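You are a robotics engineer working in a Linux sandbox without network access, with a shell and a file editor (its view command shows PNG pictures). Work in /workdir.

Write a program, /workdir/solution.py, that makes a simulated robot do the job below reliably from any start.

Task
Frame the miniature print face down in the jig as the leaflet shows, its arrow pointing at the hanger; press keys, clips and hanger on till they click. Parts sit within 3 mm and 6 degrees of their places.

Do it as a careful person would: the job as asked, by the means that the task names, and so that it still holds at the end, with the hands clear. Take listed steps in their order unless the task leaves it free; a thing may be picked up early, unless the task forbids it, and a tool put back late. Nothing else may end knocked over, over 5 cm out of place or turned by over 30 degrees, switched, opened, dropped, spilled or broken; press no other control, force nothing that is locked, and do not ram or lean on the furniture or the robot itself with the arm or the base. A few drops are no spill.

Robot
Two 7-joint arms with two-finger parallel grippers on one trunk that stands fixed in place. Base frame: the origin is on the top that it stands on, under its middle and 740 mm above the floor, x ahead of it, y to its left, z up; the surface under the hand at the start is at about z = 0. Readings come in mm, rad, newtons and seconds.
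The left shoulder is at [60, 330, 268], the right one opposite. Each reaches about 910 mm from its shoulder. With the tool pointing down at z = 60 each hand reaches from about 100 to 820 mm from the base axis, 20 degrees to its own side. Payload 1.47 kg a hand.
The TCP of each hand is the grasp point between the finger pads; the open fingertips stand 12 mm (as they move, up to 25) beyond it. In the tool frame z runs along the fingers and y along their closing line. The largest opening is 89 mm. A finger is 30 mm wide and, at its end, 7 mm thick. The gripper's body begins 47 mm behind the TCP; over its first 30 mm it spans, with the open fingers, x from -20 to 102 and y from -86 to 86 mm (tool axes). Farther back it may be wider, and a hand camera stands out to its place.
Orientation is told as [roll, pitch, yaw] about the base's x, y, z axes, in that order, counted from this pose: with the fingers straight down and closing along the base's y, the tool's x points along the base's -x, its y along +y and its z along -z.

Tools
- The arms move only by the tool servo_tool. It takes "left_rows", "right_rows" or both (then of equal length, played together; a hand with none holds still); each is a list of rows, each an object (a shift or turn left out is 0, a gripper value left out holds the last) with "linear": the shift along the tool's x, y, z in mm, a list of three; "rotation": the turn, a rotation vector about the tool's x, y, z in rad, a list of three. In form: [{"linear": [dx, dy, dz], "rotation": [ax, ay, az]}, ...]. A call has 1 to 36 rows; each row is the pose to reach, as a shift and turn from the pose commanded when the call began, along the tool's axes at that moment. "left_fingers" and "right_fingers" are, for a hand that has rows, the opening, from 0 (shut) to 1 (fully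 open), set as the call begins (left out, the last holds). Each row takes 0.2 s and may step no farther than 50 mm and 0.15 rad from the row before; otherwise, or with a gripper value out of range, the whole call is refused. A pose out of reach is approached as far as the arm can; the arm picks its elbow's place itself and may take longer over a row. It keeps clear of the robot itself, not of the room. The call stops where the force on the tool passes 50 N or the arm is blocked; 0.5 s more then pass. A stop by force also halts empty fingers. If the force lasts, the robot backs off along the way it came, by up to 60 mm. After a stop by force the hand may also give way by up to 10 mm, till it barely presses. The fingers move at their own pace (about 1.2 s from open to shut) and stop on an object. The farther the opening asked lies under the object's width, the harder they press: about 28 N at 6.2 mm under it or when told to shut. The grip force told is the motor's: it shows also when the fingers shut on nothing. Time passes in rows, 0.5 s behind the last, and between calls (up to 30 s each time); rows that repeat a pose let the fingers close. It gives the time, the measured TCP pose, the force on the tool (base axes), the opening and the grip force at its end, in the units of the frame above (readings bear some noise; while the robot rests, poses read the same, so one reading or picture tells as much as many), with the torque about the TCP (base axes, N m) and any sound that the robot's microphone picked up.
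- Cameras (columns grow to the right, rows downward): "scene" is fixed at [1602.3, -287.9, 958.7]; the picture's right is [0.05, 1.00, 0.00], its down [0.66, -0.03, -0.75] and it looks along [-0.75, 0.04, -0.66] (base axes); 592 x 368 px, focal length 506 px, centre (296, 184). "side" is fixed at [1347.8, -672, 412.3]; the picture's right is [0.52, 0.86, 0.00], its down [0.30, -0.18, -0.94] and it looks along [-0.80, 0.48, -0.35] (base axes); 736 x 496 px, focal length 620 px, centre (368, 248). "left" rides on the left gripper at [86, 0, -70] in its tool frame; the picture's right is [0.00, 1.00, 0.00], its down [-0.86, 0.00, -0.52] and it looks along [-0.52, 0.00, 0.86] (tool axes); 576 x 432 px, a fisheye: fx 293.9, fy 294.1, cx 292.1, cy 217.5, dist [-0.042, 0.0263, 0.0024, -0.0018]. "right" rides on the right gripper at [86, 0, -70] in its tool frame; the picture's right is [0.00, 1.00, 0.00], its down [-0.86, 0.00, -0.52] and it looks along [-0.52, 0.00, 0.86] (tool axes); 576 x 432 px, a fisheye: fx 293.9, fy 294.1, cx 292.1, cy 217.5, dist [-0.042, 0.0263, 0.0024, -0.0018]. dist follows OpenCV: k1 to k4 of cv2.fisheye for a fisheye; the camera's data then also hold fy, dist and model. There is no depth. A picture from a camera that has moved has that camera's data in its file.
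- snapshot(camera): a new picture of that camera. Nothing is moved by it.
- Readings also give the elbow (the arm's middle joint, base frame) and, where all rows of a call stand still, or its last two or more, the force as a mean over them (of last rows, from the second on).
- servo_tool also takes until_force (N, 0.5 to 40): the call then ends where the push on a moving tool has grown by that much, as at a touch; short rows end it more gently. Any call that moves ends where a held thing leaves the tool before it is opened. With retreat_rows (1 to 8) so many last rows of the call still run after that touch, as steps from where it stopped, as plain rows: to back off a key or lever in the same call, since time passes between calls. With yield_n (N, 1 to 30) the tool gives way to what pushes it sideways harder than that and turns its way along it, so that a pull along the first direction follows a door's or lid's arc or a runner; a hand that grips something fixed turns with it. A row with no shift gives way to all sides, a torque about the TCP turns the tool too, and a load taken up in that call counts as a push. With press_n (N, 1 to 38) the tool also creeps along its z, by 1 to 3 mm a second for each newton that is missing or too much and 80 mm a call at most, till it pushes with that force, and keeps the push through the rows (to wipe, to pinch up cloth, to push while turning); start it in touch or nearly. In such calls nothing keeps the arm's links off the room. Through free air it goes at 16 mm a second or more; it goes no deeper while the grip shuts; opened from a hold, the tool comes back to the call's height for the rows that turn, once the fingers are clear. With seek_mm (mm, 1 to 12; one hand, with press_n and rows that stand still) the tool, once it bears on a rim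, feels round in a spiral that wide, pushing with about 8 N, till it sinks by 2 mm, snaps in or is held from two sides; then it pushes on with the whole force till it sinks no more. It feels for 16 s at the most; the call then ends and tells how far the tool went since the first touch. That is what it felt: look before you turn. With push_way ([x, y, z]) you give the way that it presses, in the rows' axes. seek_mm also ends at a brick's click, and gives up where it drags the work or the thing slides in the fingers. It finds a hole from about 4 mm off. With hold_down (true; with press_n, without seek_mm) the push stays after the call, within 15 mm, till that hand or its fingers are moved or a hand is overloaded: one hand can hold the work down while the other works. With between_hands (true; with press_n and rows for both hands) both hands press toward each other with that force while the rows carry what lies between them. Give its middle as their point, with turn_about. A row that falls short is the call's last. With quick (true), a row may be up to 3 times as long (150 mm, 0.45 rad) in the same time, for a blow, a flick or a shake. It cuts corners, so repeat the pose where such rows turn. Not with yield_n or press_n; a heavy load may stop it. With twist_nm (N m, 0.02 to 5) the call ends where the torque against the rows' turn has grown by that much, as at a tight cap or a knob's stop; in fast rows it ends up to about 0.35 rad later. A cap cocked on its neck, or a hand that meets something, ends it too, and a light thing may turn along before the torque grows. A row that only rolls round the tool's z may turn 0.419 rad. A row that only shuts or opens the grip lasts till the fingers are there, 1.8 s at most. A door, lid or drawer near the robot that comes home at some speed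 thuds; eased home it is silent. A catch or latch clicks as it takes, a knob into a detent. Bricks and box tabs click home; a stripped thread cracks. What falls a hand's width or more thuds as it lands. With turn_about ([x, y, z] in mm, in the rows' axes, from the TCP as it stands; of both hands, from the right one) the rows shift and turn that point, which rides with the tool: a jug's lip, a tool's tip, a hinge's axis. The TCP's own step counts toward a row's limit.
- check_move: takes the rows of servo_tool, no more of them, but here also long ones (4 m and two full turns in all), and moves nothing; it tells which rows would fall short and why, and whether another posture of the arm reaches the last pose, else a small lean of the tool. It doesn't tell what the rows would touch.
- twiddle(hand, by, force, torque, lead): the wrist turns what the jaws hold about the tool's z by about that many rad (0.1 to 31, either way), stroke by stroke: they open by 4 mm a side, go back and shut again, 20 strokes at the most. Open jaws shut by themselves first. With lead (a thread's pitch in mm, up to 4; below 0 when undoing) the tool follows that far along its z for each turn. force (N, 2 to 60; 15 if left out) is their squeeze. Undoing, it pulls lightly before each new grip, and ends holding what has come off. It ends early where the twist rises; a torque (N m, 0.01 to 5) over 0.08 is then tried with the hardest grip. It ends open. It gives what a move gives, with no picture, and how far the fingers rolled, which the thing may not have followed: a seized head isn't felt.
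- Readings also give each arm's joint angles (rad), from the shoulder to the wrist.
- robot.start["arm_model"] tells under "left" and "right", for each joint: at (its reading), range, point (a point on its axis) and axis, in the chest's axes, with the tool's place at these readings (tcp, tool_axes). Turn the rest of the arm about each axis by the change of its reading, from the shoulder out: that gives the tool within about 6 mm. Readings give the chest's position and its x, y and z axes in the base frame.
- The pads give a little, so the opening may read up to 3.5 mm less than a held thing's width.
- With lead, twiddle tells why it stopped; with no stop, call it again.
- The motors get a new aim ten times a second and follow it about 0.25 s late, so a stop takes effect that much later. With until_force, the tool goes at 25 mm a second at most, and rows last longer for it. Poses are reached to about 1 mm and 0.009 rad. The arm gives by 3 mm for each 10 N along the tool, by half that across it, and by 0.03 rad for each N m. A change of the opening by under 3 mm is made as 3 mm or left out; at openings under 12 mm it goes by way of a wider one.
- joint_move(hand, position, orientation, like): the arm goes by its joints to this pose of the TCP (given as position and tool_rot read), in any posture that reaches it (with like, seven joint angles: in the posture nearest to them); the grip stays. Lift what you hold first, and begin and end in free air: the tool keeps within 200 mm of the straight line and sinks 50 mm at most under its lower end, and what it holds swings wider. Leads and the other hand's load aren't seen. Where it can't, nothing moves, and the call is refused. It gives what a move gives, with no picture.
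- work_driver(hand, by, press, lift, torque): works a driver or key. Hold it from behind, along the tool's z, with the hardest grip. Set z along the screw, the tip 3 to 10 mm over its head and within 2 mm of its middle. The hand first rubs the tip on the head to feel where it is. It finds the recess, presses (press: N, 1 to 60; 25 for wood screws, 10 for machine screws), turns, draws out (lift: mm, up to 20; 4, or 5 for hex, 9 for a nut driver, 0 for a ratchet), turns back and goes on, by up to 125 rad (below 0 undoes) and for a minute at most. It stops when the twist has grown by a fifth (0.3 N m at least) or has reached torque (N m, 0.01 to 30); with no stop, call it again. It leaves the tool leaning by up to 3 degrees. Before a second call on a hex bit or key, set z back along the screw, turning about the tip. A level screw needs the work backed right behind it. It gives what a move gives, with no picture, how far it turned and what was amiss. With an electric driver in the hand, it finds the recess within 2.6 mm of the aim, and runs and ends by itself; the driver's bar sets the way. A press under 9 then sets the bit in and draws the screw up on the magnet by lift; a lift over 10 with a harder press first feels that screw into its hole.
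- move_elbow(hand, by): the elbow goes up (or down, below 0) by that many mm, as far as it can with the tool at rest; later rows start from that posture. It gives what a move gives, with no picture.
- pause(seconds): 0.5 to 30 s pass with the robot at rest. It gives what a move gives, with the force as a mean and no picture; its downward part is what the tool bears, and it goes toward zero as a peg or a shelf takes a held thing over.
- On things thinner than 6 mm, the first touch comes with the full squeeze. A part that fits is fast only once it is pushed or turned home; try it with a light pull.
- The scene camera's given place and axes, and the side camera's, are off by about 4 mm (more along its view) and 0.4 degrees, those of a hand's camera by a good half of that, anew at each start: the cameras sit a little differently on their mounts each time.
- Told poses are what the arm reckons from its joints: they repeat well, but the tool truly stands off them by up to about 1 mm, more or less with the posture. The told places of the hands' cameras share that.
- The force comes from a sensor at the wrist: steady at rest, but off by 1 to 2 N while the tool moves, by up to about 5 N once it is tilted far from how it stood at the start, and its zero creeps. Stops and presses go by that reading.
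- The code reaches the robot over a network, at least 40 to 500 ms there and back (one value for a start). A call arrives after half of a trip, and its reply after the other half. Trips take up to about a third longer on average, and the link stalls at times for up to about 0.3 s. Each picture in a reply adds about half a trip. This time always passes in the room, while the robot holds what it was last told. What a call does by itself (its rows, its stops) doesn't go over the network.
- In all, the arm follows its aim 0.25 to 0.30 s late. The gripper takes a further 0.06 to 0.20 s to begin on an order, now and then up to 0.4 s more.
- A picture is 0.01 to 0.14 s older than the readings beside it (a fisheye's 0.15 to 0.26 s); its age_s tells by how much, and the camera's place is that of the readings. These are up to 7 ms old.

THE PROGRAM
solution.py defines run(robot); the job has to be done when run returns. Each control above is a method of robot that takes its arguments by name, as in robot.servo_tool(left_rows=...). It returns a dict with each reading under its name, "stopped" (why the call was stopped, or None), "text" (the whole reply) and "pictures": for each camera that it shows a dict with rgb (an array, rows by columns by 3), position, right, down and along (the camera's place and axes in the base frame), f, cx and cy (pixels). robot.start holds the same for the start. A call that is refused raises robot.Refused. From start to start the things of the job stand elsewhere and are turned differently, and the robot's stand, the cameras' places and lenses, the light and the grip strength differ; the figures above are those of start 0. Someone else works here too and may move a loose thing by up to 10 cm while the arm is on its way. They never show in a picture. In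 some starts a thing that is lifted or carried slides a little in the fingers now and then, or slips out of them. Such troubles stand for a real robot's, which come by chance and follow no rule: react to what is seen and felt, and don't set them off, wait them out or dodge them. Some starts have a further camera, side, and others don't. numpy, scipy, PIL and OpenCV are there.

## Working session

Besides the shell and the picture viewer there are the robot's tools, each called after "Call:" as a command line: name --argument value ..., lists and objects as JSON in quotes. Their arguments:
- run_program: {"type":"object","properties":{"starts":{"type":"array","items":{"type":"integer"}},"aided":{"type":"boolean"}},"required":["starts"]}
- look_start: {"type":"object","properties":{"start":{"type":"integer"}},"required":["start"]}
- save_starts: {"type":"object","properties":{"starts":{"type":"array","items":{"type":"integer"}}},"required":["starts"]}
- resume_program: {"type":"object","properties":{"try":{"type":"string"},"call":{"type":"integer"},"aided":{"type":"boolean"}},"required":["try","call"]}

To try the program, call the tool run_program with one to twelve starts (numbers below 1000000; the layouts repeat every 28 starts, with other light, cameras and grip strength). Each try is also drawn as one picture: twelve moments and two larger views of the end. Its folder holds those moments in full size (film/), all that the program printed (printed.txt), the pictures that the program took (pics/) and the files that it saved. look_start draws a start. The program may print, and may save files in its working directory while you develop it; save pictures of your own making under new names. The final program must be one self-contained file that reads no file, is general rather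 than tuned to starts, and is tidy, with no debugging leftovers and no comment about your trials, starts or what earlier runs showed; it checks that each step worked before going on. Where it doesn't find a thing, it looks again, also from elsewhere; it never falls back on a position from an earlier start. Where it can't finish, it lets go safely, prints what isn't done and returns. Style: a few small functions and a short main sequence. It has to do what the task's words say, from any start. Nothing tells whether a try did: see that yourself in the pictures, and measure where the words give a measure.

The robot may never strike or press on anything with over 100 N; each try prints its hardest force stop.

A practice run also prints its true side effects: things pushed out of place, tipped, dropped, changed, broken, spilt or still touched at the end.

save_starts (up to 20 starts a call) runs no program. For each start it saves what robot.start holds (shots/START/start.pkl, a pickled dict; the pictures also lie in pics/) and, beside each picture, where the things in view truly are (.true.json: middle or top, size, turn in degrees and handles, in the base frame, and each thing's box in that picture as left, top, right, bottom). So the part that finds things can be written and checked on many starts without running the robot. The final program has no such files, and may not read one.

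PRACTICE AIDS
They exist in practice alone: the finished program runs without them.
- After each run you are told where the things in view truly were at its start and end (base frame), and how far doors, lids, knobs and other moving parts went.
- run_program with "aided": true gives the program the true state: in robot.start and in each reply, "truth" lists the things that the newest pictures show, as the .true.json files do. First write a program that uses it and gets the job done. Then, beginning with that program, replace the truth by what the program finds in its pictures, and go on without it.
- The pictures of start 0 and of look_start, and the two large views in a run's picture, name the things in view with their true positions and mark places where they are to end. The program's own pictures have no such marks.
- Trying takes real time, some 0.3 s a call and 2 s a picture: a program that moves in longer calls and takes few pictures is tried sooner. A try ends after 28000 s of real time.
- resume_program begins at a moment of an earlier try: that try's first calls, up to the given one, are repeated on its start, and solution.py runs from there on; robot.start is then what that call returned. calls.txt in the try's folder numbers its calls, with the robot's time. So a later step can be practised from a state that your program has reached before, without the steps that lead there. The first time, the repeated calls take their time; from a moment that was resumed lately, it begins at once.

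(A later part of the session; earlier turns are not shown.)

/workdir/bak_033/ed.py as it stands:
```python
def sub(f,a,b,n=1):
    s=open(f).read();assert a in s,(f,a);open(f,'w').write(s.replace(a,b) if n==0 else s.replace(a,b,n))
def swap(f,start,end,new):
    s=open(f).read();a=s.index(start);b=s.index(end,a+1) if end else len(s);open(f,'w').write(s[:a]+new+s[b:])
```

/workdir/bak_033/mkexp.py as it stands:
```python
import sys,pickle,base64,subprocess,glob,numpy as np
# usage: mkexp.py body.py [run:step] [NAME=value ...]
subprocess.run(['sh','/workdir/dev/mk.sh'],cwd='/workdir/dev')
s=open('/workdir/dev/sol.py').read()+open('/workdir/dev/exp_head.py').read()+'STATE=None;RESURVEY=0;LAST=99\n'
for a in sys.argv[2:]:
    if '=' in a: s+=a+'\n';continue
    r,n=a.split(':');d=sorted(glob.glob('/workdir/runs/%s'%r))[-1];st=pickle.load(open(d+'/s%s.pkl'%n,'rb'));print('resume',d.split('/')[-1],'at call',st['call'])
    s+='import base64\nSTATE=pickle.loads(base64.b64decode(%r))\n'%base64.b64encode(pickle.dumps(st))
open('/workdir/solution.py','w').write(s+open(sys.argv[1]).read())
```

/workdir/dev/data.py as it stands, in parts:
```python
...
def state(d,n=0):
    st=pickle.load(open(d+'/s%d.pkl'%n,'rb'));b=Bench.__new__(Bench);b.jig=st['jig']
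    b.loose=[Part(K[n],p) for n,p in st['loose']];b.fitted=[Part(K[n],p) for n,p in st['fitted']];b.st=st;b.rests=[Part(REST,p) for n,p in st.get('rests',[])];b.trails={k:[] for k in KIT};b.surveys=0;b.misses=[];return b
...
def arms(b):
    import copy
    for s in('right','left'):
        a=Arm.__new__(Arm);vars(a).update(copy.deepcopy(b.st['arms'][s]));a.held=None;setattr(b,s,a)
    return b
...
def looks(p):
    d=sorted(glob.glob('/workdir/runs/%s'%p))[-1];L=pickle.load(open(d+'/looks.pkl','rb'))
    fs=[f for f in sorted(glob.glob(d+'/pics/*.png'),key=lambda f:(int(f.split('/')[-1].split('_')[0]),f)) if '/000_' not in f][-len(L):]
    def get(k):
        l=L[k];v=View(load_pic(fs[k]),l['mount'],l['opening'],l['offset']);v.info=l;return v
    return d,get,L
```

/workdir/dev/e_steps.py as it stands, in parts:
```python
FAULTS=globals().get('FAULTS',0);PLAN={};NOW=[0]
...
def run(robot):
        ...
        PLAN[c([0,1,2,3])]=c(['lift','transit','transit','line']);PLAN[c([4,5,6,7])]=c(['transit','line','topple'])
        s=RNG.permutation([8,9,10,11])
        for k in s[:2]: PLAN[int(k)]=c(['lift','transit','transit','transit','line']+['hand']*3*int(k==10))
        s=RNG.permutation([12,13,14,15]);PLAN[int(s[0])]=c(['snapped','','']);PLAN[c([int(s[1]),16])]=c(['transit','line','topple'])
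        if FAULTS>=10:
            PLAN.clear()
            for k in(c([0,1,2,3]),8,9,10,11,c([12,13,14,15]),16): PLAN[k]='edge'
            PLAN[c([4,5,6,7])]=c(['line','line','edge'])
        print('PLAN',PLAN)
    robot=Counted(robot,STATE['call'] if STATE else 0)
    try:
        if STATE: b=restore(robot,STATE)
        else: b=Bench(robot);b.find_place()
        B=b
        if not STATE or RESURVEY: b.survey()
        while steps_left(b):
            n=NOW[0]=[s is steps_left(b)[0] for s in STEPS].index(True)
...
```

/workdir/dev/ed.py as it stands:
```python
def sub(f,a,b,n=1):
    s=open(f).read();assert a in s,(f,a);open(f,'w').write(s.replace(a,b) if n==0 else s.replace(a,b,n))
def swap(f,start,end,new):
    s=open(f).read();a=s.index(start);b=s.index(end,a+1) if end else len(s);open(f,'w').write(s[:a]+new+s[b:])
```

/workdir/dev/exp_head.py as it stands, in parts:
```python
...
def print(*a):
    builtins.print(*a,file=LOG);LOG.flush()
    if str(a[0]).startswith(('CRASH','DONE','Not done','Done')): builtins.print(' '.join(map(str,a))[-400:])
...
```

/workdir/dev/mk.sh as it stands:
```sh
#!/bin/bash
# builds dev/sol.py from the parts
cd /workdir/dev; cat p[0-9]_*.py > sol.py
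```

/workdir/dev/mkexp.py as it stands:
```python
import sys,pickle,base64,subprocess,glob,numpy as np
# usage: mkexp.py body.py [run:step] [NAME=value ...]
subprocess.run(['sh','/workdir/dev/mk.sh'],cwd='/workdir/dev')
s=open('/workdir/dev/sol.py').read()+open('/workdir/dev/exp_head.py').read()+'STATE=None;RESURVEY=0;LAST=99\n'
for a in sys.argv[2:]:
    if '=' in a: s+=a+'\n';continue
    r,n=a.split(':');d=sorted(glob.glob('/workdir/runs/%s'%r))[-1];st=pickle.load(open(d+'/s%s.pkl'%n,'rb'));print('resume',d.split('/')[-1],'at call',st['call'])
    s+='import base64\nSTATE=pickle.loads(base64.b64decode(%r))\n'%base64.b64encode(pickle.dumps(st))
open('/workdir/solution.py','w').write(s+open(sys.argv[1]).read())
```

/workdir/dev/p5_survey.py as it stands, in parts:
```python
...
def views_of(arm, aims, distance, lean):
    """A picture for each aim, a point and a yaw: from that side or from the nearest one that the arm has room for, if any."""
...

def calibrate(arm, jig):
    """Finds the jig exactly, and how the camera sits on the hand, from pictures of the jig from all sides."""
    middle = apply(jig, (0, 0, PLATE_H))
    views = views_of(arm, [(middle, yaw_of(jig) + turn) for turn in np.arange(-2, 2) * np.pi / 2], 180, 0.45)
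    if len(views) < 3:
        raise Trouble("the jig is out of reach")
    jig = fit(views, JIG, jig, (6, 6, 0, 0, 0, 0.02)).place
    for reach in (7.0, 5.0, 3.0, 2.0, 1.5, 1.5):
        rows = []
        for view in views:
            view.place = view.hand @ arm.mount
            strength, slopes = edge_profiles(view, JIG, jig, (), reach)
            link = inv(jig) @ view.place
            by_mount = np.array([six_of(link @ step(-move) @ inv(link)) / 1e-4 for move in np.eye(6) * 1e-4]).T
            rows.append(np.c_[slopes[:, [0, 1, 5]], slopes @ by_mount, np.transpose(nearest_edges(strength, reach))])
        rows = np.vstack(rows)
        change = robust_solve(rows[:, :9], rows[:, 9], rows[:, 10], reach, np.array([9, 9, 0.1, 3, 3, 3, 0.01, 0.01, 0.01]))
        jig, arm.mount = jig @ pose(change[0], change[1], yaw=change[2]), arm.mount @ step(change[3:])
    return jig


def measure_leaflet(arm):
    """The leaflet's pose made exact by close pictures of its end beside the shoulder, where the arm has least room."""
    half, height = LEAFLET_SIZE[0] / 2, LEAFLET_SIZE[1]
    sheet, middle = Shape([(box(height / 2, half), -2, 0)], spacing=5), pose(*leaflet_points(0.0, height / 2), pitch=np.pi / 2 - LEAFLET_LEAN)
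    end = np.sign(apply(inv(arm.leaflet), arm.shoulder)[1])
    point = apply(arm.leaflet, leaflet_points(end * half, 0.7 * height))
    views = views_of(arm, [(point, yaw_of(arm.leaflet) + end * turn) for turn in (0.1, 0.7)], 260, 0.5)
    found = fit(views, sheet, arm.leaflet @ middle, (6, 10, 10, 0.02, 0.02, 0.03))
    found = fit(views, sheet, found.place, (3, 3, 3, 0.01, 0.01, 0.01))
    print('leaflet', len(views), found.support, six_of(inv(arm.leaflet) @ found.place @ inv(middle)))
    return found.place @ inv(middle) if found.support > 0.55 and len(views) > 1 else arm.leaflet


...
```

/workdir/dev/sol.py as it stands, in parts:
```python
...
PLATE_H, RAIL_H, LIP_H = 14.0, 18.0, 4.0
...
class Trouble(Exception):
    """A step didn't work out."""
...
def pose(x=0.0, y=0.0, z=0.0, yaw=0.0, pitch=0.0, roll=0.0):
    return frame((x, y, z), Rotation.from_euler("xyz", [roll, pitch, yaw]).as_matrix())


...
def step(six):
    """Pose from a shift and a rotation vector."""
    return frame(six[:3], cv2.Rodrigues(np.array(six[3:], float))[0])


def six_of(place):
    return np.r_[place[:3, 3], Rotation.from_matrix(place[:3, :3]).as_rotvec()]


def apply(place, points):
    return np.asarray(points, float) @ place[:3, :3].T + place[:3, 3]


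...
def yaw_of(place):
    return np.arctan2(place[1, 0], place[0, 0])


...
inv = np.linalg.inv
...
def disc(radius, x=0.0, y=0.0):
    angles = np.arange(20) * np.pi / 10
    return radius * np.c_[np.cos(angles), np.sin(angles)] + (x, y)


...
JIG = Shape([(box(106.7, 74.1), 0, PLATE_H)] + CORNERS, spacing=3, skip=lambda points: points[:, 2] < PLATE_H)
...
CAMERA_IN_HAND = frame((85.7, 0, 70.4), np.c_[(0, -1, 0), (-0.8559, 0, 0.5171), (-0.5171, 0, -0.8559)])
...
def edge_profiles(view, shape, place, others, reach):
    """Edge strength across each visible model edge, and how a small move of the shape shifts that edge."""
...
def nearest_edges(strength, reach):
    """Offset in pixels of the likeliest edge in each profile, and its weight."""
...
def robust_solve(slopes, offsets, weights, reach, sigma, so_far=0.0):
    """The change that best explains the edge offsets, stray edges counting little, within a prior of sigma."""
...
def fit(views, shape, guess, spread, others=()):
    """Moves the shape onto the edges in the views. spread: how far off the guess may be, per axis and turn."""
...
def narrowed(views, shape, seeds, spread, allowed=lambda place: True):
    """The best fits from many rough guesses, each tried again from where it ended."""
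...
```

View /tmp/a.png

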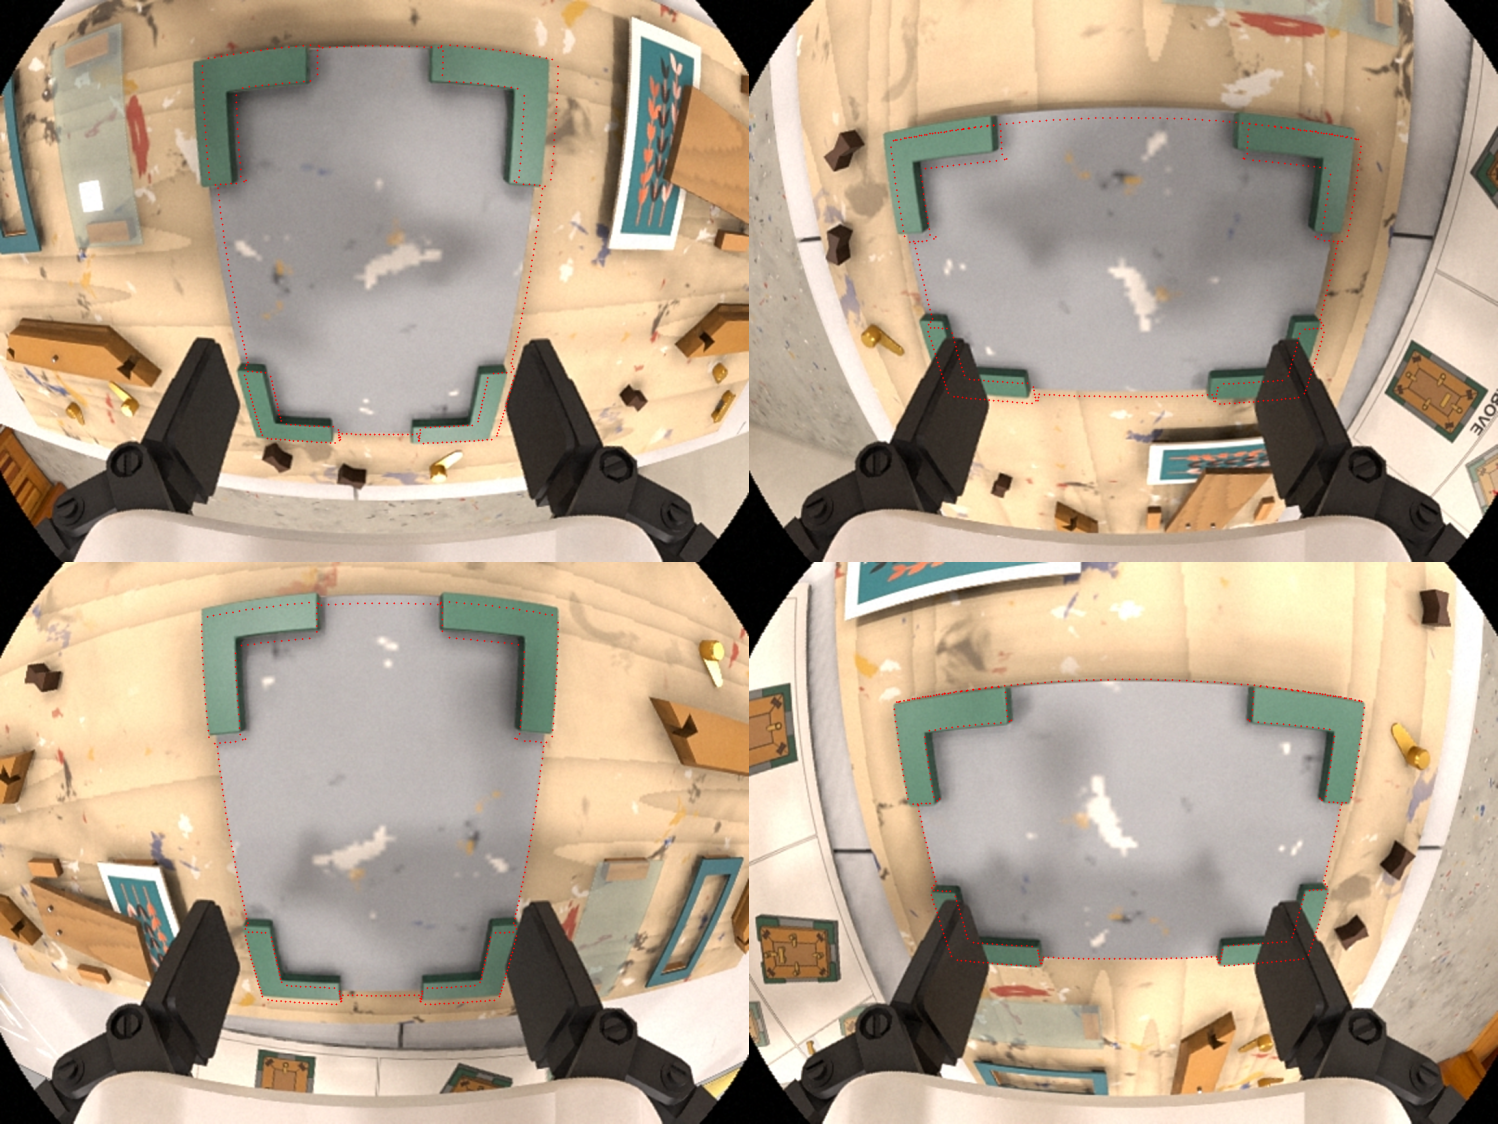

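```bash
cd /workdir/dev; cat > t2.py <<'EOF'
from ed import *
f='p5_survey.py'
swap(f,'def calibrate(','def measure_leaflet(','''def adjusted(views, jig, mount):
    """The jig's pose and the camera's mount that suit all views: first as each view alone shows the jig, then edge by edge."""
    for reach, alone in ((9.0, True), (4.0, True), (3.0, False), (2.0, False), (1.5, False), (1.5, False)):
        rows = []
        for view in views:
            view.place = view.hand @ mount
            strength, slopes = edge_profiles(view, JIG, jig, (), reach)
            offsets, weights = nearest_edges(strength, reach)
            if alone:
                own = max(narrowed([view], JIG, [jig @ pose(*shift) for shift in disc(4)[::5]], (7, 7, 5, 0, 0, 0.02)), key=lambda found: found.support)
                offsets, weights = slopes @ six_of(inv(jig) @ own.place), np.full(len(slopes), own.support ** 4)
            link = inv(jig) @ view.place
            by_mount = np.array([six_of(link @ step(-move) @ inv(link)) / 1e-4 for move in np.eye(6) * 1e-4]).T
            rows.append(np.c_[slopes[:, [0, 1, 5]], slopes @ by_mount, offsets, weights])
        rows = np.vstack(rows)
        change = robust_solve(rows[:, :9], rows[:, 9], rows[:, 10], reach, np.array([9, 9, 0.1, 3, 3, 3, 0.01, 0.01, 0.01]))
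        jig, mount = jig @ pose(change[0], change[1], yaw=change[2]), mount @ step(change[3:])
    return jig, mount


def calibrate(arm, jig):
    """Finds the jig exactly, and how the camera sits on the hand, from pictures of the jig from all sides."""
    for turn in (0, 0.5, -0.4):
        middle = apply(jig, (0, 0, PLATE_H))
        views = views_of(arm, [(middle, yaw_of(jig) + turn + side) for side in np.arange(-2, 2) * np.pi / 2], 180, 0.45)
        if len(views) > 2:
            jig, arm.mount = adjusted(views, jig, arm.mount)
            if min(fit([view], JIG, jig, (0.3, 0.3, 0.3, 0, 0, 0)).support for view in views) > 0.65:
                return jig
    raise Trouble("the jig can't be made out exactly")


''')
EOF
python3 t2.py; sh mk.sh; cat > t.py <<'EOF'
from data import *
from multiprocessing import Pool
def one(d):
    d,get,L=looks(d.split('/')[-1]);b=arms(state(d,0));rng=np.random.default_rng(len(L))
    vs=[get(k) for k in range(4)];t0=time.time()
    j,m=adjusted(vs,b.jig@pose(*rng.normal(0,4,2),0,rng.normal(0,.015)),CAMERA_IN_HAND)
    return d.split('/')[-1],(j-b.jig)[:2,3],six_of(inv(CAMERA_IN_HAND)@m)*S,'min %.2f'%min(fit([v],JIG,j,(.3,.3,.3,0,0,0)).support for v in vs),'%.0fs'%(time.time()-t0)
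R=Pool(2).map(one,sorted(glob.glob('/workdir/runs/035_*')+glob.glob('/workdir/runs/029_*')+glob.glob('/workdir/runs/031_*')))
for r in R:
    if abs(r[1]).max()>.25 or float(r[3][4:])<.8 or abs(r[2][:3]).max()>3.5: print(*r)
print(len(R),sorted(r[3] for r in R)[:8])
EOF
time python3 t.py
```

```text
029_start17 [-0.05  0.05] [ 0.24 -0.17  3.8   0.01  0.28  0.08] min 0.93 8s
029_start20 [-0.03  0.03] [ 0.6   2.72 -3.54 -0.28 -0.05  0.43] min 0.89 7s
029_start26 [0.01 0.  ] [-0.93 -0.75 -4.06 -0.07 -0.15  0.1 ] min 0.78 8s
029_start27 [-0. -0.] [-0.7   1.04 -5.28 -0.22  0.25  0.11] min 0.89 8s
031_start4 [-0.01  0.  ] [-0.07  1.37  5.81 -0.11  0.01 -0.05] min 0.89 8s
031_start7 [-0.02 -0.04] [ 0.92 -0.2  -3.94  0.09 -0.01  0.18] min 0.80 7s
035_start29 [ 3.05 -0.07] [ 2.6   2.74  2.26 -0.27  0.09 -0.21] min 0.92 7s
035_start32 [ 0.02 -0.  ] [ 0.08 -2.08  4.52 -0.4   0.02  0.08] min 0.93 8s
035_start39 [-0.  0.] [ 1.09  0.39 -0.31  0.08  0.01 -0.26] min 0.78 7s
32 ['min 0.78', 'min 0.78', 'min 0.80', 'min 0.80', 'min 0.82', 'min 0.83', 'min 0.84', 'min 0.84']
real	2m1.890s
user	3m50.341s
sys	0m9.640s
```

```bash
cd /workdir/dev; python3 - <<'EOF'
from ed import *
sub('e_steps.py',"        print('PLAN',PLAN)","""        if FAULTS>=20:
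            PLAN.clear()
            for k in list(RNG.permutation([8,9,10,11])[:2])+list(RNG.permutation([c([0,1,2,3]),c([4,5,6,7]),c([12,13,14,15]),16])[:2]): PLAN[int(k)]=c(['edge','edge','transit'])
        print('PLAN',PLAN)""")
EOF
python3 mkexp.py e_steps.py FAULTS=20
```

```text
(no output)
```

Call:
run_program --starts '[29,40,41,42,43,44,45,46,48,49,50,51]'

```text
start 29: the program ran to its end; ended at 1679 s after 995 calls; force stops 0; side effects: none; picture: runs/036_start29/film.png
truly, at the start (base frame, mm): short frame rail middle [718.0, -537.0, 21.0], turned 45.0 degrees; long frame rail middle [737.0, -387.0, 21.0], turned 135.0 degrees; short frame rail middle [225.0, -65.0, 21.0], turned -49.0 degrees; long frame rail middle [339.0, -10.0, 21.0], turned 133.0 degrees; clear pane middle [580.0, -424.0, 18.0], turned 135.0 degrees; window mat middle [647.0, -491.0, 18.0], turned 135.0 degrees; miniature print middle [368.0, -212.0, 20.0], turned 135.0 degrees; backing board middle [322.0, -162.0, 21.0], turned 35.0 degrees; butterfly key middle [684.0, -207.0, 16.0], turned 35.0 degrees; butterfly key middle [659.0, -155.0, 16.0], turned 66.0 degrees; butterfly key middle [550.0, -49.0, 16.0], turned 97.0 degrees; butterfly key middle [462.0, -54.0, 16.0], turned 61.0 degrees; brass clip middle [743.0, -325.0, 15.0], turned 176.0 degrees; brass clip middle [826.0, -355.0, 15.0], turned -58.0 degrees; brass clip middle [381.0, 23.0, 15.0], turned -1.0 degrees; brass clip middle [602.0, -113.0, 15.0], turned 97.0 degrees
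truly, at the end (base frame, mm): short frame rail middle [478.0, -313.0, 35.0], turned -45.0 degrees; long frame rail middle [560.0, -290.0, 35.0], turned 45.0 degrees; short frame rail middle [582.0, -210.0, 35.0], turned 135.0 degrees; long frame rail middle [501.0, -233.0, 35.0], turned -135.0 degrees; clear pane middle [530.0, -262.0, 28.0], turned -45.0 degrees; window mat middle [530.0, -261.0, 30.0], turned -45.0 degrees; miniature print middle [529.0, -261.0, 32.0], turned -45.0 degrees; backing board middle [529.0, -261.0, 39.0], turned 135.0 degrees; butterfly key middle [554.0, -177.0, 34.0], turned -46.0 degrees; butterfly key middle [507.0, -345.0, 34.0], turned -46.0 degrees; butterfly key middle [446.0, -284.0, 34.0], turned 45.0 degrees; butterfly key middle [615.0, -238.0, 34.0], turned 45.0 degrees; brass clip middle [506.0, -237.0, 47.0], turned -135.0 degrees; brass clip middle [483.0, -308.0, 47.0], turned -46.0 degrees; brass clip middle [555.0, -285.0, 47.0], turned 45.0 degrees; brass clip middle [578.0, -214.0, 47.0], turned 136.0 degrees
DONE 17 []

start 40: the program ran to its end; ended at 2347 s after 1500 calls; force stops 0; side effects: none; picture: runs/036_start40/film.png
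truly, at the start (base frame, mm): short frame rail middle [739.0, -507.0, 21.0], turned -77.0 degrees; long frame rail middle [702.0, -352.0, 21.0], turned 135.0 degrees; short frame rail middle [216.0, -49.0, 21.0], turned -1.0 degrees; long frame rail middle [369.0, -19.0, 21.0], turned 135.0 degrees; clear pane middle [545.0, -389.0, 18.0], turned 135.0 degrees; window mat middle [612.0, -456.0, 18.0], turned 135.0 degrees; miniature print middle [332.0, -177.0, 18.0], turned 135.0 degrees; backing board middle [315.0, -105.0, 20.0], turned -56.0 degrees; butterfly key middle [712.0, -239.0, 16.0], turned 8.0 degrees; butterfly key middle [861.0, -343.0, 16.0], turned -144.0 degrees; butterfly key middle [434.0, 10.0, 16.0], turned -130.0 degrees; butterfly key middle [590.0, -113.0, 16.0], turned -174.0 degrees; brass clip middle [755.0, -312.0, 15.0], turned 25.0 degrees; brass clip middle [616.0, -336.0, 15.0], turned -169.0 degrees; brass clip middle [650.0, -170.0, 15.0], turned 151.0 degrees; brass clip middle [417.0, 56.0, 15.0], turned -179.0 degrees
truly, at the end (base frame, mm): short frame rail middle [443.0, -278.0, 35.0], turned -45.0 degrees; long frame rail middle [524.0, -254.0, 35.0], turned 45.0 degrees; short frame rail middle [547.0, -174.0, 35.0], turned 135.0 degrees; long frame rail middle [466.0, -197.0, 35.0], turned -135.0 degrees; clear pane middle [495.0, -226.0, 28.0], turned -45.0 degrees; window mat middle [494.0, -226.0, 30.0], turned -45.0 degrees; miniature print middle [495.0, -226.0, 32.0], turned -45.0 degrees; backing board middle [494.0, -226.0, 39.0], turned 135.0 degrees; butterfly key middle [518.0, -142.0, 34.0], turned -45.0 degrees; butterfly key middle [411.0, -249.0, 34.0], turned 45.0 degrees; butterfly key middle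 [472.0, -310.0, 34.0], turned 136.0 degrees; butterfly key middle [579.0, -203.0, 34.0], turned 45.0 degrees; brass clip middle [471.0, -202.0, 47.0], turned -135.0 degrees; brass clip middle [542.0, -179.0, 47.0], turned 134.0 degrees; brass clip middle [448.0, -273.0, 47.0], turned -45.0 degrees; brass clip middle [519.0, -250.0, 47.0], turned 45.0 degrees
DONE 17 []

start 41: the program ran to its end; ended at 1993 s after 1319 calls; force stops 0; side effects: none; picture: runs/036_start41/film.png
truly, at the start (base frame, mm): short frame rail middle [728.0, -562.0, 21.0], turned -15.0 degrees; long frame rail middle [846.0, -448.0, 21.0], turned -140.0 degrees; short frame rail middle [252.0, -49.0, 21.0], turned 85.0 degrees; long frame rail middle [405.0, -55.0, 21.0], turned 135.0 degrees; clear pane middle [580.0, -424.0, 18.0], turned 135.0 degrees; window mat middle [647.0, -491.0, 18.0], turned 135.0 degrees; miniature print middle [368.0, -213.0, 22.0], turned 135.0 degrees; backing board middle [392.0, -224.0, 23.0], turned 130.0 degrees; butterfly key middle [818.0, -324.0, 16.0], turned 97.0 degrees; butterfly key middle [752.0, -326.0, 16.0], turned 74.0 degrees; butterfly key middle [389.0, 120.0, 16.0], turned 80.0 degrees; butterfly key middle [577.0, -109.0, 16.0], turned 88.0 degrees; brass clip middle [634.0, -312.0, 15.0], turned 41.0 degrees; brass clip middle [808.0, -371.0, 15.0], turned 29.0 degrees; brass clip middle [313.0, -133.0, 15.0], turned -134.0 degrees; brass clip middle [523.0, -1.0, 15.0], turned -77.0 degrees
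truly, at the end (base frame, mm): short frame rail middle [478.0, -313.0, 35.0], turned -45.0 degrees; long frame rail middle [501.0, -233.0, 35.0], turned -135.0 degrees; short frame rail middle [582.0, -209.0, 35.0], turned 135.0 degrees; long frame rail middle [559.0, -290.0, 35.0], turned 45.0 degrees; clear pane middle [531.0, -261.0, 28.0], turned -45.0 degrees; window mat middle [530.0, -261.0, 30.0], turned -45.0 degrees; miniature print middle [530.0, -262.0, 32.0], turned -45.0 degrees; backing board middle [529.0, -261.0, 39.0], turned 135.0 degrees; butterfly key middle [446.0, -284.0, 34.0], turned 45.0 degrees; butterfly key middle [614.0, -238.0, 34.0], turned 44.0 degrees; butterfly key middle [507.0, -345.0, 34.0], turned -45.0 degrees; butterfly key middle [554.0, -177.0, 34.0], turned -45.0 degrees; brass clip middle [506.0, -237.0, 47.0], turned -136.0 degrees; brass clip middle [483.0, -308.0, 47.0], turned -45.0 degrees; brass clip middle [554.0, -285.0, 47.0], turned 46.0 degrees; brass clip middle [578.0, -214.0, 47.0], turned 135.0 degrees
DONE 17 []

start 42: the program ran to its end; ended at 2165 s after 1158 calls; force stops 0; side effects: none; picture: runs/036_start42/film.png
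truly, at the start (base frame, mm): short frame rail middle [698.0, -557.0, 21.0], turned -135.0 degrees; long frame rail middle [737.0, -387.0, 21.0], turned 135.0 degrees; short frame rail middle [239.0, -97.0, 21.0], turned -135.0 degrees; long frame rail middle [405.0, -55.0, 21.0], turned 135.0 degrees; clear pane middle [580.0, -424.0, 18.0], turned 135.0 degrees; window mat middle [647.0, -491.0, 18.0], turned 135.0 degrees; miniature print middle [368.0, -212.0, 18.0], turned 135.0 degrees; backing board middle [344.0, -214.0, 25.0], turned -132.0 degrees; butterfly key middle [877.0, -395.0, 16.0], turned 124.0 degrees; butterfly key middle [769.0, -499.0, 16.0], turned -161.0 degrees; butterfly key middle [526.0, -126.0, 16.0], turned -131.0 degrees; butterfly key middle [480.0, -151.0, 16.0], turned -39.0 degrees; brass clip middle [706.0, -270.0, 15.0], turned -89.0 degrees; brass clip middle [746.0, -306.0, 15.0], turned -108.0 degrees; brass clip middle [513.0, -70.0, 15.0], turned 82.0 degrees; brass clip middle [577.0, -88.0, 15.0], turned -131.0 degrees
truly, at the end (base frame, mm): short frame rail middle [478.0, -313.0, 35.0], turned -45.0 degrees; long frame rail middle [501.0, -233.0, 35.0], turned -135.0 degrees; short frame rail middle [582.0, -210.0, 35.0], turned 135.0 degrees; long frame rail middle [560.0, -290.0, 35.0], turned 45.0 degrees; clear pane middle [530.0, -261.0, 28.0], turned -45.0 degrees; window mat middle [529.0, -262.0, 30.0], turned -45.0 degrees; miniature print middle [529.0, -262.0, 32.0], turned -45.0 degrees; backing board middle [529.0, -262.0, 39.0], turned 135.0 degrees; butterfly key middle [446.0, -284.0, 34.0], turned 45.0 degrees; butterfly key middle [615.0, -239.0, 34.0], turned -135.0 degrees; butterfly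 key middle [507.0, -345.0, 34.0], turned 135.0 degrees; butterfly key middle [554.0, -178.0, 34.0], turned 135.0 degrees; brass clip middle [483.0, -308.0, 47.0], turned -45.0 degrees; brass clip middle [577.0, -214.0, 47.0], turned 134.0 degrees; brass clip middle [555.0, -286.0, 47.0], turned 45.0 degrees; brass clip middle [506.0, -238.0, 47.0], turned -135.0 degrees
DONE 17 []

start 43: the program ran to its end; ended at 3697 s after 1928 calls; force stops 0; side effects: none; picture: runs/036_start43/film.png
truly, at the start (base frame, mm): short frame rail middle [698.0, -557.0, 21.0], turned -135.0 degrees; long frame rail middle [737.0, -387.0, 21.0], turned 135.0 degrees; short frame rail middle [255.0, -79.0, 21.0], turned 17.0 degrees; long frame rail middle [382.0, -70.0, 21.0], turned 139.0 degrees; clear pane middle [580.0, -424.0, 18.0], turned 135.0 degrees; window mat middle [647.0, -491.0, 18.0], turned 135.0 degrees; miniature print middle [368.0, -212.0, 20.0], turned 135.0 degrees; backing board middle [345.0, -177.0, 22.0], turned -95.0 degrees; butterfly key middle [855.0, -432.0, 16.0], turned -74.0 degrees; butterfly key middle [748.0, -466.0, 16.0], turned 126.0 degrees; butterfly key middle [426.0, 44.0, 16.0], turned 79.0 degrees; butterfly key middle [551.0, -37.0, 16.0], turned 162.0 degrees; brass clip middle [712.0, -210.0, 15.0], turned -171.0 degrees; brass clip middle [670.0, -292.0, 15.0], turned -62.0 degrees; brass clip middle [499.0, -138.0, 15.0], turned -111.0 degrees; brass clip middle [493.0, -83.0, 15.0], turned 65.0 degrees
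truly, at the end (base frame, mm): short frame rail middle [582.0, -209.0, 35.0], turned 135.0 degrees; long frame rail middle [559.0, -290.0, 35.0], turned 45.0 degrees; short frame rail middle [478.0, -313.0, 35.0], turned -45.0 degrees; long frame rail middle [501.0, -233.0, 35.0], turned -135.0 degrees; clear pane middle [530.0, -261.0, 28.0], turned -45.0 degrees; window mat middle [530.0, -261.0, 30.0], turned -45.0 degrees; miniature print middle [530.0, -262.0, 32.0], turned -45.0 degrees; backing board middle [529.0, -261.0, 39.0], turned 135.0 degrees; butterfly key middle [446.0, -284.0, 34.0], turned -135.0 degrees; butterfly key middle [507.0, -345.0, 34.0], turned -46.0 degrees; butterfly key middle [615.0, -238.0, 34.0], turned 45.0 degrees; butterfly key middle [554.0, -177.0, 34.0], turned -45.0 degrees; brass clip middle [506.0, -237.0, 47.0], turned -134.0 degrees; brass clip middle [483.0, -308.0, 47.0], turned -44.0 degrees; brass clip middle [578.0, -214.0, 47.0], turned 135.0 degrees; brass clip middle [555.0, -285.0, 47.0], turned 45.0 degrees
DONE 17 []

start 44: the program ran to its end; ended at 2393 s after 1556 calls; force stops 0; side effects: none; picture: runs/036_start44/film.png
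truly, at the start (base frame, mm): short frame rail middle [707.0, -585.0, 21.0], turned -2.0 degrees; long frame rail middle [797.0, -462.0, 21.0], turned -44.0 degrees; short frame rail middle [247.0, -62.0, 21.0], turned -133.0 degrees; long frame rail middle [377.0, -32.0, 21.0], turned -31.0 degrees; clear pane middle [580.0, -424.0, 18.0], turned 135.0 degrees; window mat middle [647.0, -491.0, 18.0], turned 135.0 degrees; miniature print middle [368.0, -212.0, 20.0], turned 135.0 degrees; backing board middle [369.0, -178.0, 24.0], turned 73.0 degrees; butterfly key middle [687.0, -215.0, 16.0], turned 165.0 degrees; butterfly key middle [631.0, -167.0, 16.0], turned 151.0 degrees; butterfly key middle [779.0, -256.0, 16.0], turned -122.0 degrees; butterfly key middle [582.0, -104.0, 16.0], turned 44.0 degrees; brass clip middle [673.0, -286.0, 15.0], turned -41.0 degrees; brass clip middle [878.0, -441.0, 15.0], turned 171.0 degrees; brass clip middle [489.0, -134.0, 15.0], turned 157.0 degrees; brass clip middle [437.0, 67.0, 15.0], turned 178.0 degrees
truly, at the end (base frame, mm): short frame rail middle [478.0, -313.0, 35.0], turned -45.0 degrees; long frame rail middle [502.0, -233.0, 35.0], turned -135.0 degrees; short frame rail middle [582.0, -209.0, 35.0], turned 135.0 degrees; long frame rail middle [559.0, -290.0, 35.0], turned 45.0 degrees; clear pane middle [530.0, -261.0, 28.0], turned -45.0 degrees; window mat middle [530.0, -261.0, 30.0], turned -45.0 degrees; miniature print middle [530.0, -261.0, 32.0], turned -45.0 degrees; backing board middle [530.0, -261.0, 39.0], turned 135.0 degrees; butterfly key middle [507.0, -345.0, 34.0], turned -46.0 degrees; butterfly key middle [614.0, -238.0, 34.0], turned 134.0 degrees; butterfly key middle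 [446.0, -284.0, 34.0], turned -136.0 degrees; butterfly key middle [554.0, -177.0, 34.0], turned -45.0 degrees; brass clip middle [506.0, -237.0, 47.0], turned -134.0 degrees; brass clip middle [483.0, -308.0, 47.0], turned -45.0 degrees; brass clip middle [577.0, -214.0, 47.0], turned 135.0 degrees; brass clip middle [555.0, -285.0, 47.0], turned 45.0 degrees
DONE 17 ["a key didn't click"]

start 45: the program ran to its end; ended at 2889 s after 1662 calls; force stops 0; side effects: none; picture: runs/036_start45/film.png
truly, at the start (base frame, mm): short frame rail middle [709.0, -575.0, 21.0], turned -38.0 degrees; long frame rail middle [737.0, -387.0, 21.0], turned 135.0 degrees; short frame rail middle [233.0, -49.0, 21.0], turned 65.0 degrees; long frame rail middle [405.0, -55.0, 21.0], turned 135.0 degrees; clear pane middle [580.0, -424.0, 18.0], turned 135.0 degrees; window mat middle [647.0, -491.0, 18.0], turned 135.0 degrees; miniature print middle [368.0, -212.0, 18.0], turned 135.0 degrees; backing board middle [321.0, -113.0, 22.0], turned -54.0 degrees; butterfly key middle [760.0, -295.0, 16.0], turned 175.0 degrees; butterfly key middle [811.0, -341.0, 16.0], turned 59.0 degrees; butterfly key middle [506.0, -66.0, 16.0], turned -46.0 degrees; butterfly key middle [405.0, -119.0, 16.0], turned -125.0 degrees; brass clip middle [666.0, -284.0, 15.0], turned 32.0 degrees; brass clip middle [593.0, -335.0, 15.0], turned 149.0 degrees; brass clip middle [480.0, -141.0, 15.0], turned 112.0 degrees; brass clip middle [410.0, 8.0, 15.0], turned 103.0 degrees
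truly, at the end (base frame, mm): short frame rail middle [478.0, -313.0, 35.0], turned -45.0 degrees; long frame rail middle [559.0, -290.0, 35.0], turned 45.0 degrees; short frame rail middle [582.0, -209.0, 35.0], turned 135.0 degrees; long frame rail middle [501.0, -233.0, 35.0], turned -135.0 degrees; clear pane middle [531.0, -261.0, 28.0], turned -45.0 degrees; window mat middle [529.0, -261.0, 30.0], turned -45.0 degrees; miniature print middle [529.0, -261.0, 32.0], turned -45.0 degrees; backing board middle [529.0, -261.0, 39.0], turned 135.0 degrees; butterfly key middle [553.0, -177.0, 34.0], turned 136.0 degrees; butterfly key middle [614.0, -238.0, 34.0], turned 46.0 degrees; butterfly key middle [507.0, -345.0, 34.0], turned 135.0 degrees; butterfly key middle [446.0, -285.0, 34.0], turned 136.0 degrees; brass clip middle [577.0, -214.0, 47.0], turned 135.0 degrees; brass clip middle [506.0, -237.0, 47.0], turned -136.0 degrees; brass clip middle [483.0, -308.0, 47.0], turned -44.0 degrees; brass clip middle [555.0, -285.0, 47.0], turned 46.0 degrees
DONE 17 ["a key didn't click"]

start 46: the program ran to its end; ended at 5764 s after 3214 calls; force stops 0; side effects: none; picture: runs/036_start46/film.png
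truly, at the start (base frame, mm): short frame rail middle [698.0, -557.0, 21.0], turned -135.0 degrees; long frame rail middle [737.0, -387.0, 21.0], turned 135.0 degrees; short frame rail middle [231.0, -51.0, 21.0], turned -62.0 degrees; long frame rail middle [387.0, -65.0, 21.0], turned 141.0 degrees; clear pane middle [580.0, -424.0, 18.0], turned 135.0 degrees; window mat middle [647.0, -491.0, 18.0], turned 135.0 degrees; miniature print middle [368.0, -212.0, 18.0], turned 135.0 degrees; backing board middle [373.0, -193.0, 25.0], turned 63.0 degrees; butterfly key middle [820.0, -349.0, 16.0], turned -104.0 degrees; butterfly key middle [753.0, -484.0, 16.0], turned -156.0 degrees; butterfly key middle [489.0, -74.0, 16.0], turned 41.0 degrees; butterfly key middle [410.0, -7.0, 16.0], turned 19.0 degrees; brass clip middle [657.0, -156.0, 15.0], turned -107.0 degrees; brass clip middle [613.0, -323.0, 15.0], turned 94.0 degrees; brass clip middle [287.0, 14.0, 15.0], turned -58.0 degrees; brass clip middle [452.0, -160.0, 15.0], turned 147.0 degrees
truly, at the end (base frame, mm): short frame rail middle [475.0, -310.0, 35.0], turned -47.0 degrees; long frame rail middle [556.0, -289.0, 35.0], turned 43.0 degrees; short frame rail middle [581.0, -209.0, 35.0], turned 133.0 degrees; long frame rail middle [500.0, -230.0, 35.0], turned -137.0 degrees; clear pane middle [528.0, -259.0, 28.0], turned -47.0 degrees; window mat middle [528.0, -259.0, 30.0], turned 133.0 degrees; miniature print middle [528.0, -259.0, 32.0], turned -47.0 degrees; backing board middle [528.0, -259.0, 39.0], turned 133.0 degrees; butterfly key middle [444.0, -280.0, 34.0], turned -136.0 degrees; butterfly key middle [612.0, -239.0, 34.0], turned 133.0 degrees; butterfly key middle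 [553.0, -176.0, 34.0], turned -47.0 degrees; butterfly key middle [502.0, -343.0, 34.0], turned -45.0 degrees; brass clip middle [551.0, -284.0, 47.0], turned 43.0 degrees; brass clip middle [479.0, -305.0, 48.0], turned -47.0 degrees; brass clip middle [576.0, -213.0, 47.0], turned 133.0 degrees; brass clip middle [505.0, -235.0, 47.0], turned -134.0 degrees
Not done the clip is not in its place
DONE 15 ["a key didn't click"]

start 48: the program ran to its end; ended at 1158 s after 585 calls; force stops 0; side effects: none; picture: runs/036_start48/film.png
truly, at the start (base frame, mm): short frame rail middle [741.0, -557.0, 21.0], turned -25.0 degrees; long frame rail middle [737.0, -387.0, 21.0], turned 135.0 degrees; short frame rail middle [258.0, -126.0, 21.0], turned 54.0 degrees; long frame rail middle [454.0, -77.0, 21.0], turned -45.0 degrees; clear pane middle [580.0, -424.0, 18.0], turned 135.0 degrees; window mat middle [647.0, -491.0, 18.0], turned 135.0 degrees; miniature print middle [368.0, -212.0, 18.0], turned 135.0 degrees; backing board middle [390.0, -183.0, 25.0], turned 118.0 degrees; butterfly key middle [694.0, -277.0, 16.0], turned 3.0 degrees; butterfly key middle [809.0, -492.0, 16.0], turned 49.0 degrees; butterfly key middle [310.0, -32.0, 16.0], turned -54.0 degrees; butterfly key middle [489.0, -25.0, 16.0], turned -152.0 degrees; brass clip middle [750.0, -298.0, 15.0], turned -166.0 degrees; brass clip middle [684.0, -395.0, 15.0], turned 66.0 degrees; brass clip middle [346.0, -84.0, 15.0], turned 136.0 degrees; brass clip middle [339.0, 61.0, 15.0], turned 37.0 degrees
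truly, at the end (base frame, mm): short frame rail middle [741.0, -557.0, 21.0], turned -25.0 degrees; long frame rail middle [626.0, -308.0, 41.0], turned 94.0 degrees; short frame rail middle [258.0, -126.0, 21.0], turned 54.0 degrees; long frame rail middle [559.0, -290.0, 35.0], turned 45.0 degrees; clear pane middle [580.0, -424.0, 18.0], turned 135.0 degrees; window mat middle [647.0, -491.0, 18.0], turned 135.0 degrees; miniature print middle [368.0, -212.0, 18.0], turned 135.0 degrees; backing board middle [455.0, -98.0, 15.0], turned 63.0 degrees; butterfly key middle [694.0, -277.0, 16.0], turned 3.0 degrees; butterfly key middle [809.0, -492.0, 16.0], turned 49.0 degrees; butterfly key middle [310.0, -32.0, 16.0], turned -54.0 degrees; butterfly key middle [489.0, -25.0, 16.0], turned -152.0 degrees; brass clip middle [750.0, -298.0, 15.0], turned -166.0 degrees; brass clip middle [684.0, -395.0, 15.0], turned 66.0 degrees; brass clip middle [346.0, -84.0, 15.0], turned 136.0 degrees; brass clip middle [339.0, 61.0, 15.0], turned 37.0 degrees
Not done no long rail is in sight and free
DONE 1 []

start 49: the program ran to its end; ended at 2507 s after 1407 calls; force stops 0; side effects: none; picture: runs/036_start49/film.png
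truly, at the start (base frame, mm): short frame rail middle [698.0, -557.0, 21.0], turned -135.0 degrees; long frame rail middle [821.0, -338.0, 21.0], turned -44.0 degrees; short frame rail middle [215.0, -59.0, 21.0], turned 45.0 degrees; long frame rail middle [405.0, -55.0, 21.0], turned 135.0 degrees; clear pane middle [580.0, -424.0, 18.0], turned 135.0 degrees; window mat middle [647.0, -491.0, 18.0], turned 135.0 degrees; miniature print middle [368.0, -212.0, 18.0], turned 135.0 degrees; backing board middle [315.0, -101.0, 22.0], turned -179.0 degrees; butterfly key middle [692.0, -309.0, 16.0], turned -9.0 degrees; butterfly key middle [653.0, -145.0, 16.0], turned 142.0 degrees; butterfly key middle [493.0, -142.0, 16.0], turned 112.0 degrees; butterfly key middle [588.0, -89.0, 16.0], turned -120.0 degrees; brass clip middle [753.0, -492.0, 15.0], turned 25.0 degrees; brass clip middle [777.0, -355.0, 15.0], turned 41.0 degrees; brass clip middle [615.0, -123.0, 15.0], turned 5.0 degrees; brass clip middle [409.0, 100.0, 15.0], turned -16.0 degrees
truly, at the end (base frame, mm): short frame rail middle [478.0, -313.0, 35.0], turned -45.0 degrees; long frame rail middle [501.0, -233.0, 35.0], turned -135.0 degrees; short frame rail middle [581.0, -209.0, 35.0], turned 135.0 degrees; long frame rail middle [559.0, -290.0, 35.0], turned 45.0 degrees; clear pane middle [530.0, -261.0, 28.0], turned 135.0 degrees; window mat middle [529.0, -261.0, 30.0], turned -45.0 degrees; miniature print middle [529.0, -262.0, 32.0], turned -45.0 degrees; backing board middle [529.0, -261.0, 39.0], turned 135.0 degrees; butterfly key middle [552.0, -177.0, 34.0], turned 135.0 degrees; butterfly key middle [614.0, -238.0, 34.0], turned -135.0 degrees; butterfly key middle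 [446.0, -285.0, 34.0], turned 45.0 degrees; butterfly key middle [507.0, -345.0, 34.0], turned 135.0 degrees; brass clip middle [483.0, -309.0, 47.0], turned -45.0 degrees; brass clip middle [577.0, -214.0, 47.0], turned 136.0 degrees; brass clip middle [505.0, -237.0, 47.0], turned -136.0 degrees; brass clip middle [554.0, -285.0, 47.0], turned 43.0 degrees
DONE 17 []

start 50: the program ran to its end; ended at 2502 s after 1429 calls; force stops 0; side effects: none; picture: runs/036_start50/film.png
truly, at the start (base frame, mm): short frame rail middle [698.0, -557.0, 21.0], turned -135.0 degrees; long frame rail middle [737.0, -387.0, 21.0], turned 135.0 degrees; short frame rail middle [239.0, -97.0, 21.0], turned -135.0 degrees; long frame rail middle [424.0, -76.0, 21.0], turned -33.0 degrees; clear pane middle [580.0, -424.0, 18.0], turned 135.0 degrees; window mat middle [647.0, -491.0, 18.0], turned 135.0 degrees; miniature print middle [368.0, -212.0, 18.0], turned 135.0 degrees; backing board middle [341.0, -150.0, 24.0], turned 17.0 degrees; butterfly key middle [575.0, -63.0, 16.0], turned 139.0 degrees; butterfly key middle [630.0, -163.0, 16.0], turned -69.0 degrees; butterfly key middle [691.0, -169.0, 16.0], turned 102.0 degrees; butterfly key middle [453.0, 14.0, 16.0], turned -111.0 degrees; brass clip middle [830.0, -322.0, 15.0], turned -81.0 degrees; brass clip middle [658.0, -280.0, 15.0], turned -56.0 degrees; brass clip middle [339.0, 31.0, 15.0], turned -144.0 degrees; brass clip middle [370.0, 63.0, 15.0], turned 151.0 degrees
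truly, at the end (base frame, mm): short frame rail middle [570.0, -218.0, 35.0], turned 145.0 degrees; long frame rail middle [494.0, -255.0, 35.0], turned -125.0 degrees; short frame rail middle [485.0, -337.0, 35.0], turned -35.0 degrees; long frame rail middle [560.0, -301.0, 35.0], turned 55.0 degrees; clear pane middle [527.0, -277.0, 28.0], turned -35.0 degrees; window mat middle [528.0, -278.0, 30.0], turned -35.0 degrees; miniature print middle [452.0, -215.0, 18.0], turned -30.0 degrees; backing board middle [423.0, -60.0, 15.0], turned 17.0 degrees; butterfly key middle [519.0, -364.0, 34.0], turned -37.0 degrees; butterfly key middle [536.0, -192.0, 34.0], turned 143.0 degrees; butterfly key middle [448.0, -315.0, 34.0], turned -36.0 degrees; butterfly key middle [606.0, -241.0, 34.0], turned -125.0 degrees; brass clip middle [830.0, -322.0, 15.0], turned -81.0 degrees; brass clip middle [658.0, -280.0, 15.0], turned -56.0 degrees; brass clip middle [339.0, 31.0, 15.0], turned -144.0 degrees; brass clip middle [370.0, 63.0, 15.0], turned 151.0 degrees
Not done the print can't be got at
DONE 10 ["a key didn't click"]

start 51: the program ran to its end; ended at 2835 s after 1634 calls; force stops 0; side effects: none; picture: runs/036_start51/film.png
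truly, at the start (base frame, mm): short frame rail middle [698.0, -557.0, 21.0], turned -135.0 degrees; long frame rail middle [823.0, -445.0, 21.0], turned -57.0 degrees; short frame rail middle [242.0, -62.0, 21.0], turned -96.0 degrees; long frame rail middle [480.0, -54.0, 21.0], turned -137.0 degrees; clear pane middle [580.0, -424.0, 18.0], turned 135.0 degrees; window mat middle [647.0, -491.0, 18.0], turned 135.0 degrees; miniature print middle [368.0, -212.0, 18.0], turned 135.0 degrees; backing board middle [387.0, 23.0, 21.0], turned -179.0 degrees; butterfly key middle [500.0, -131.0, 16.0], turned 145.0 degrees; butterfly key middle [452.0, -149.0, 16.0], turned -60.0 degrees; butterfly key middle [596.0, -98.0, 16.0], turned 81.0 degrees; butterfly key middle [610.0, -327.0, 16.0], turned -96.0 degrees; brass clip middle [697.0, -368.0, 15.0], turned -39.0 degrees; brass clip middle [739.0, -266.0, 15.0], turned 12.0 degrees; brass clip middle [464.0, 4.0, 15.0], turned 135.0 degrees; brass clip middle [531.0, -88.0, 15.0], turned -82.0 degrees
truly, at the end (base frame, mm): short frame rail middle [582.0, -209.0, 35.0], turned 135.0 degrees; long frame rail middle [502.0, -233.0, 35.0], turned -135.0 degrees; short frame rail middle [479.0, -313.0, 35.0], turned -45.0 degrees; long frame rail middle [559.0, -290.0, 35.0], turned 45.0 degrees; clear pane middle [530.0, -261.0, 28.0], turned -45.0 degrees; window mat middle [530.0, -261.0, 30.0], turned -45.0 degrees; miniature print middle [530.0, -261.0, 32.0], turned -45.0 degrees; backing board middle [529.0, -261.0, 39.0], turned 135.0 degrees; butterfly key middle [553.0, -177.0, 34.0], turned -46.0 degrees; butterfly key middle [446.0, -285.0, 34.0], turned 136.0 degrees; butterfly key middle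 [614.0, -238.0, 34.0], turned 44.0 degrees; butterfly key middle [507.0, -345.0, 34.0], turned 135.0 degrees; brass clip middle [577.0, -214.0, 47.0], turned 135.0 degrees; brass clip middle [483.0, -308.0, 47.0], turned -45.0 degrees; brass clip middle [506.0, -237.0, 47.0], turned -135.0 degrees; brass clip middle [555.0, -285.0, 47.0], turned 46.0 degrees
DONE 17 ["a key didn't click"]
```

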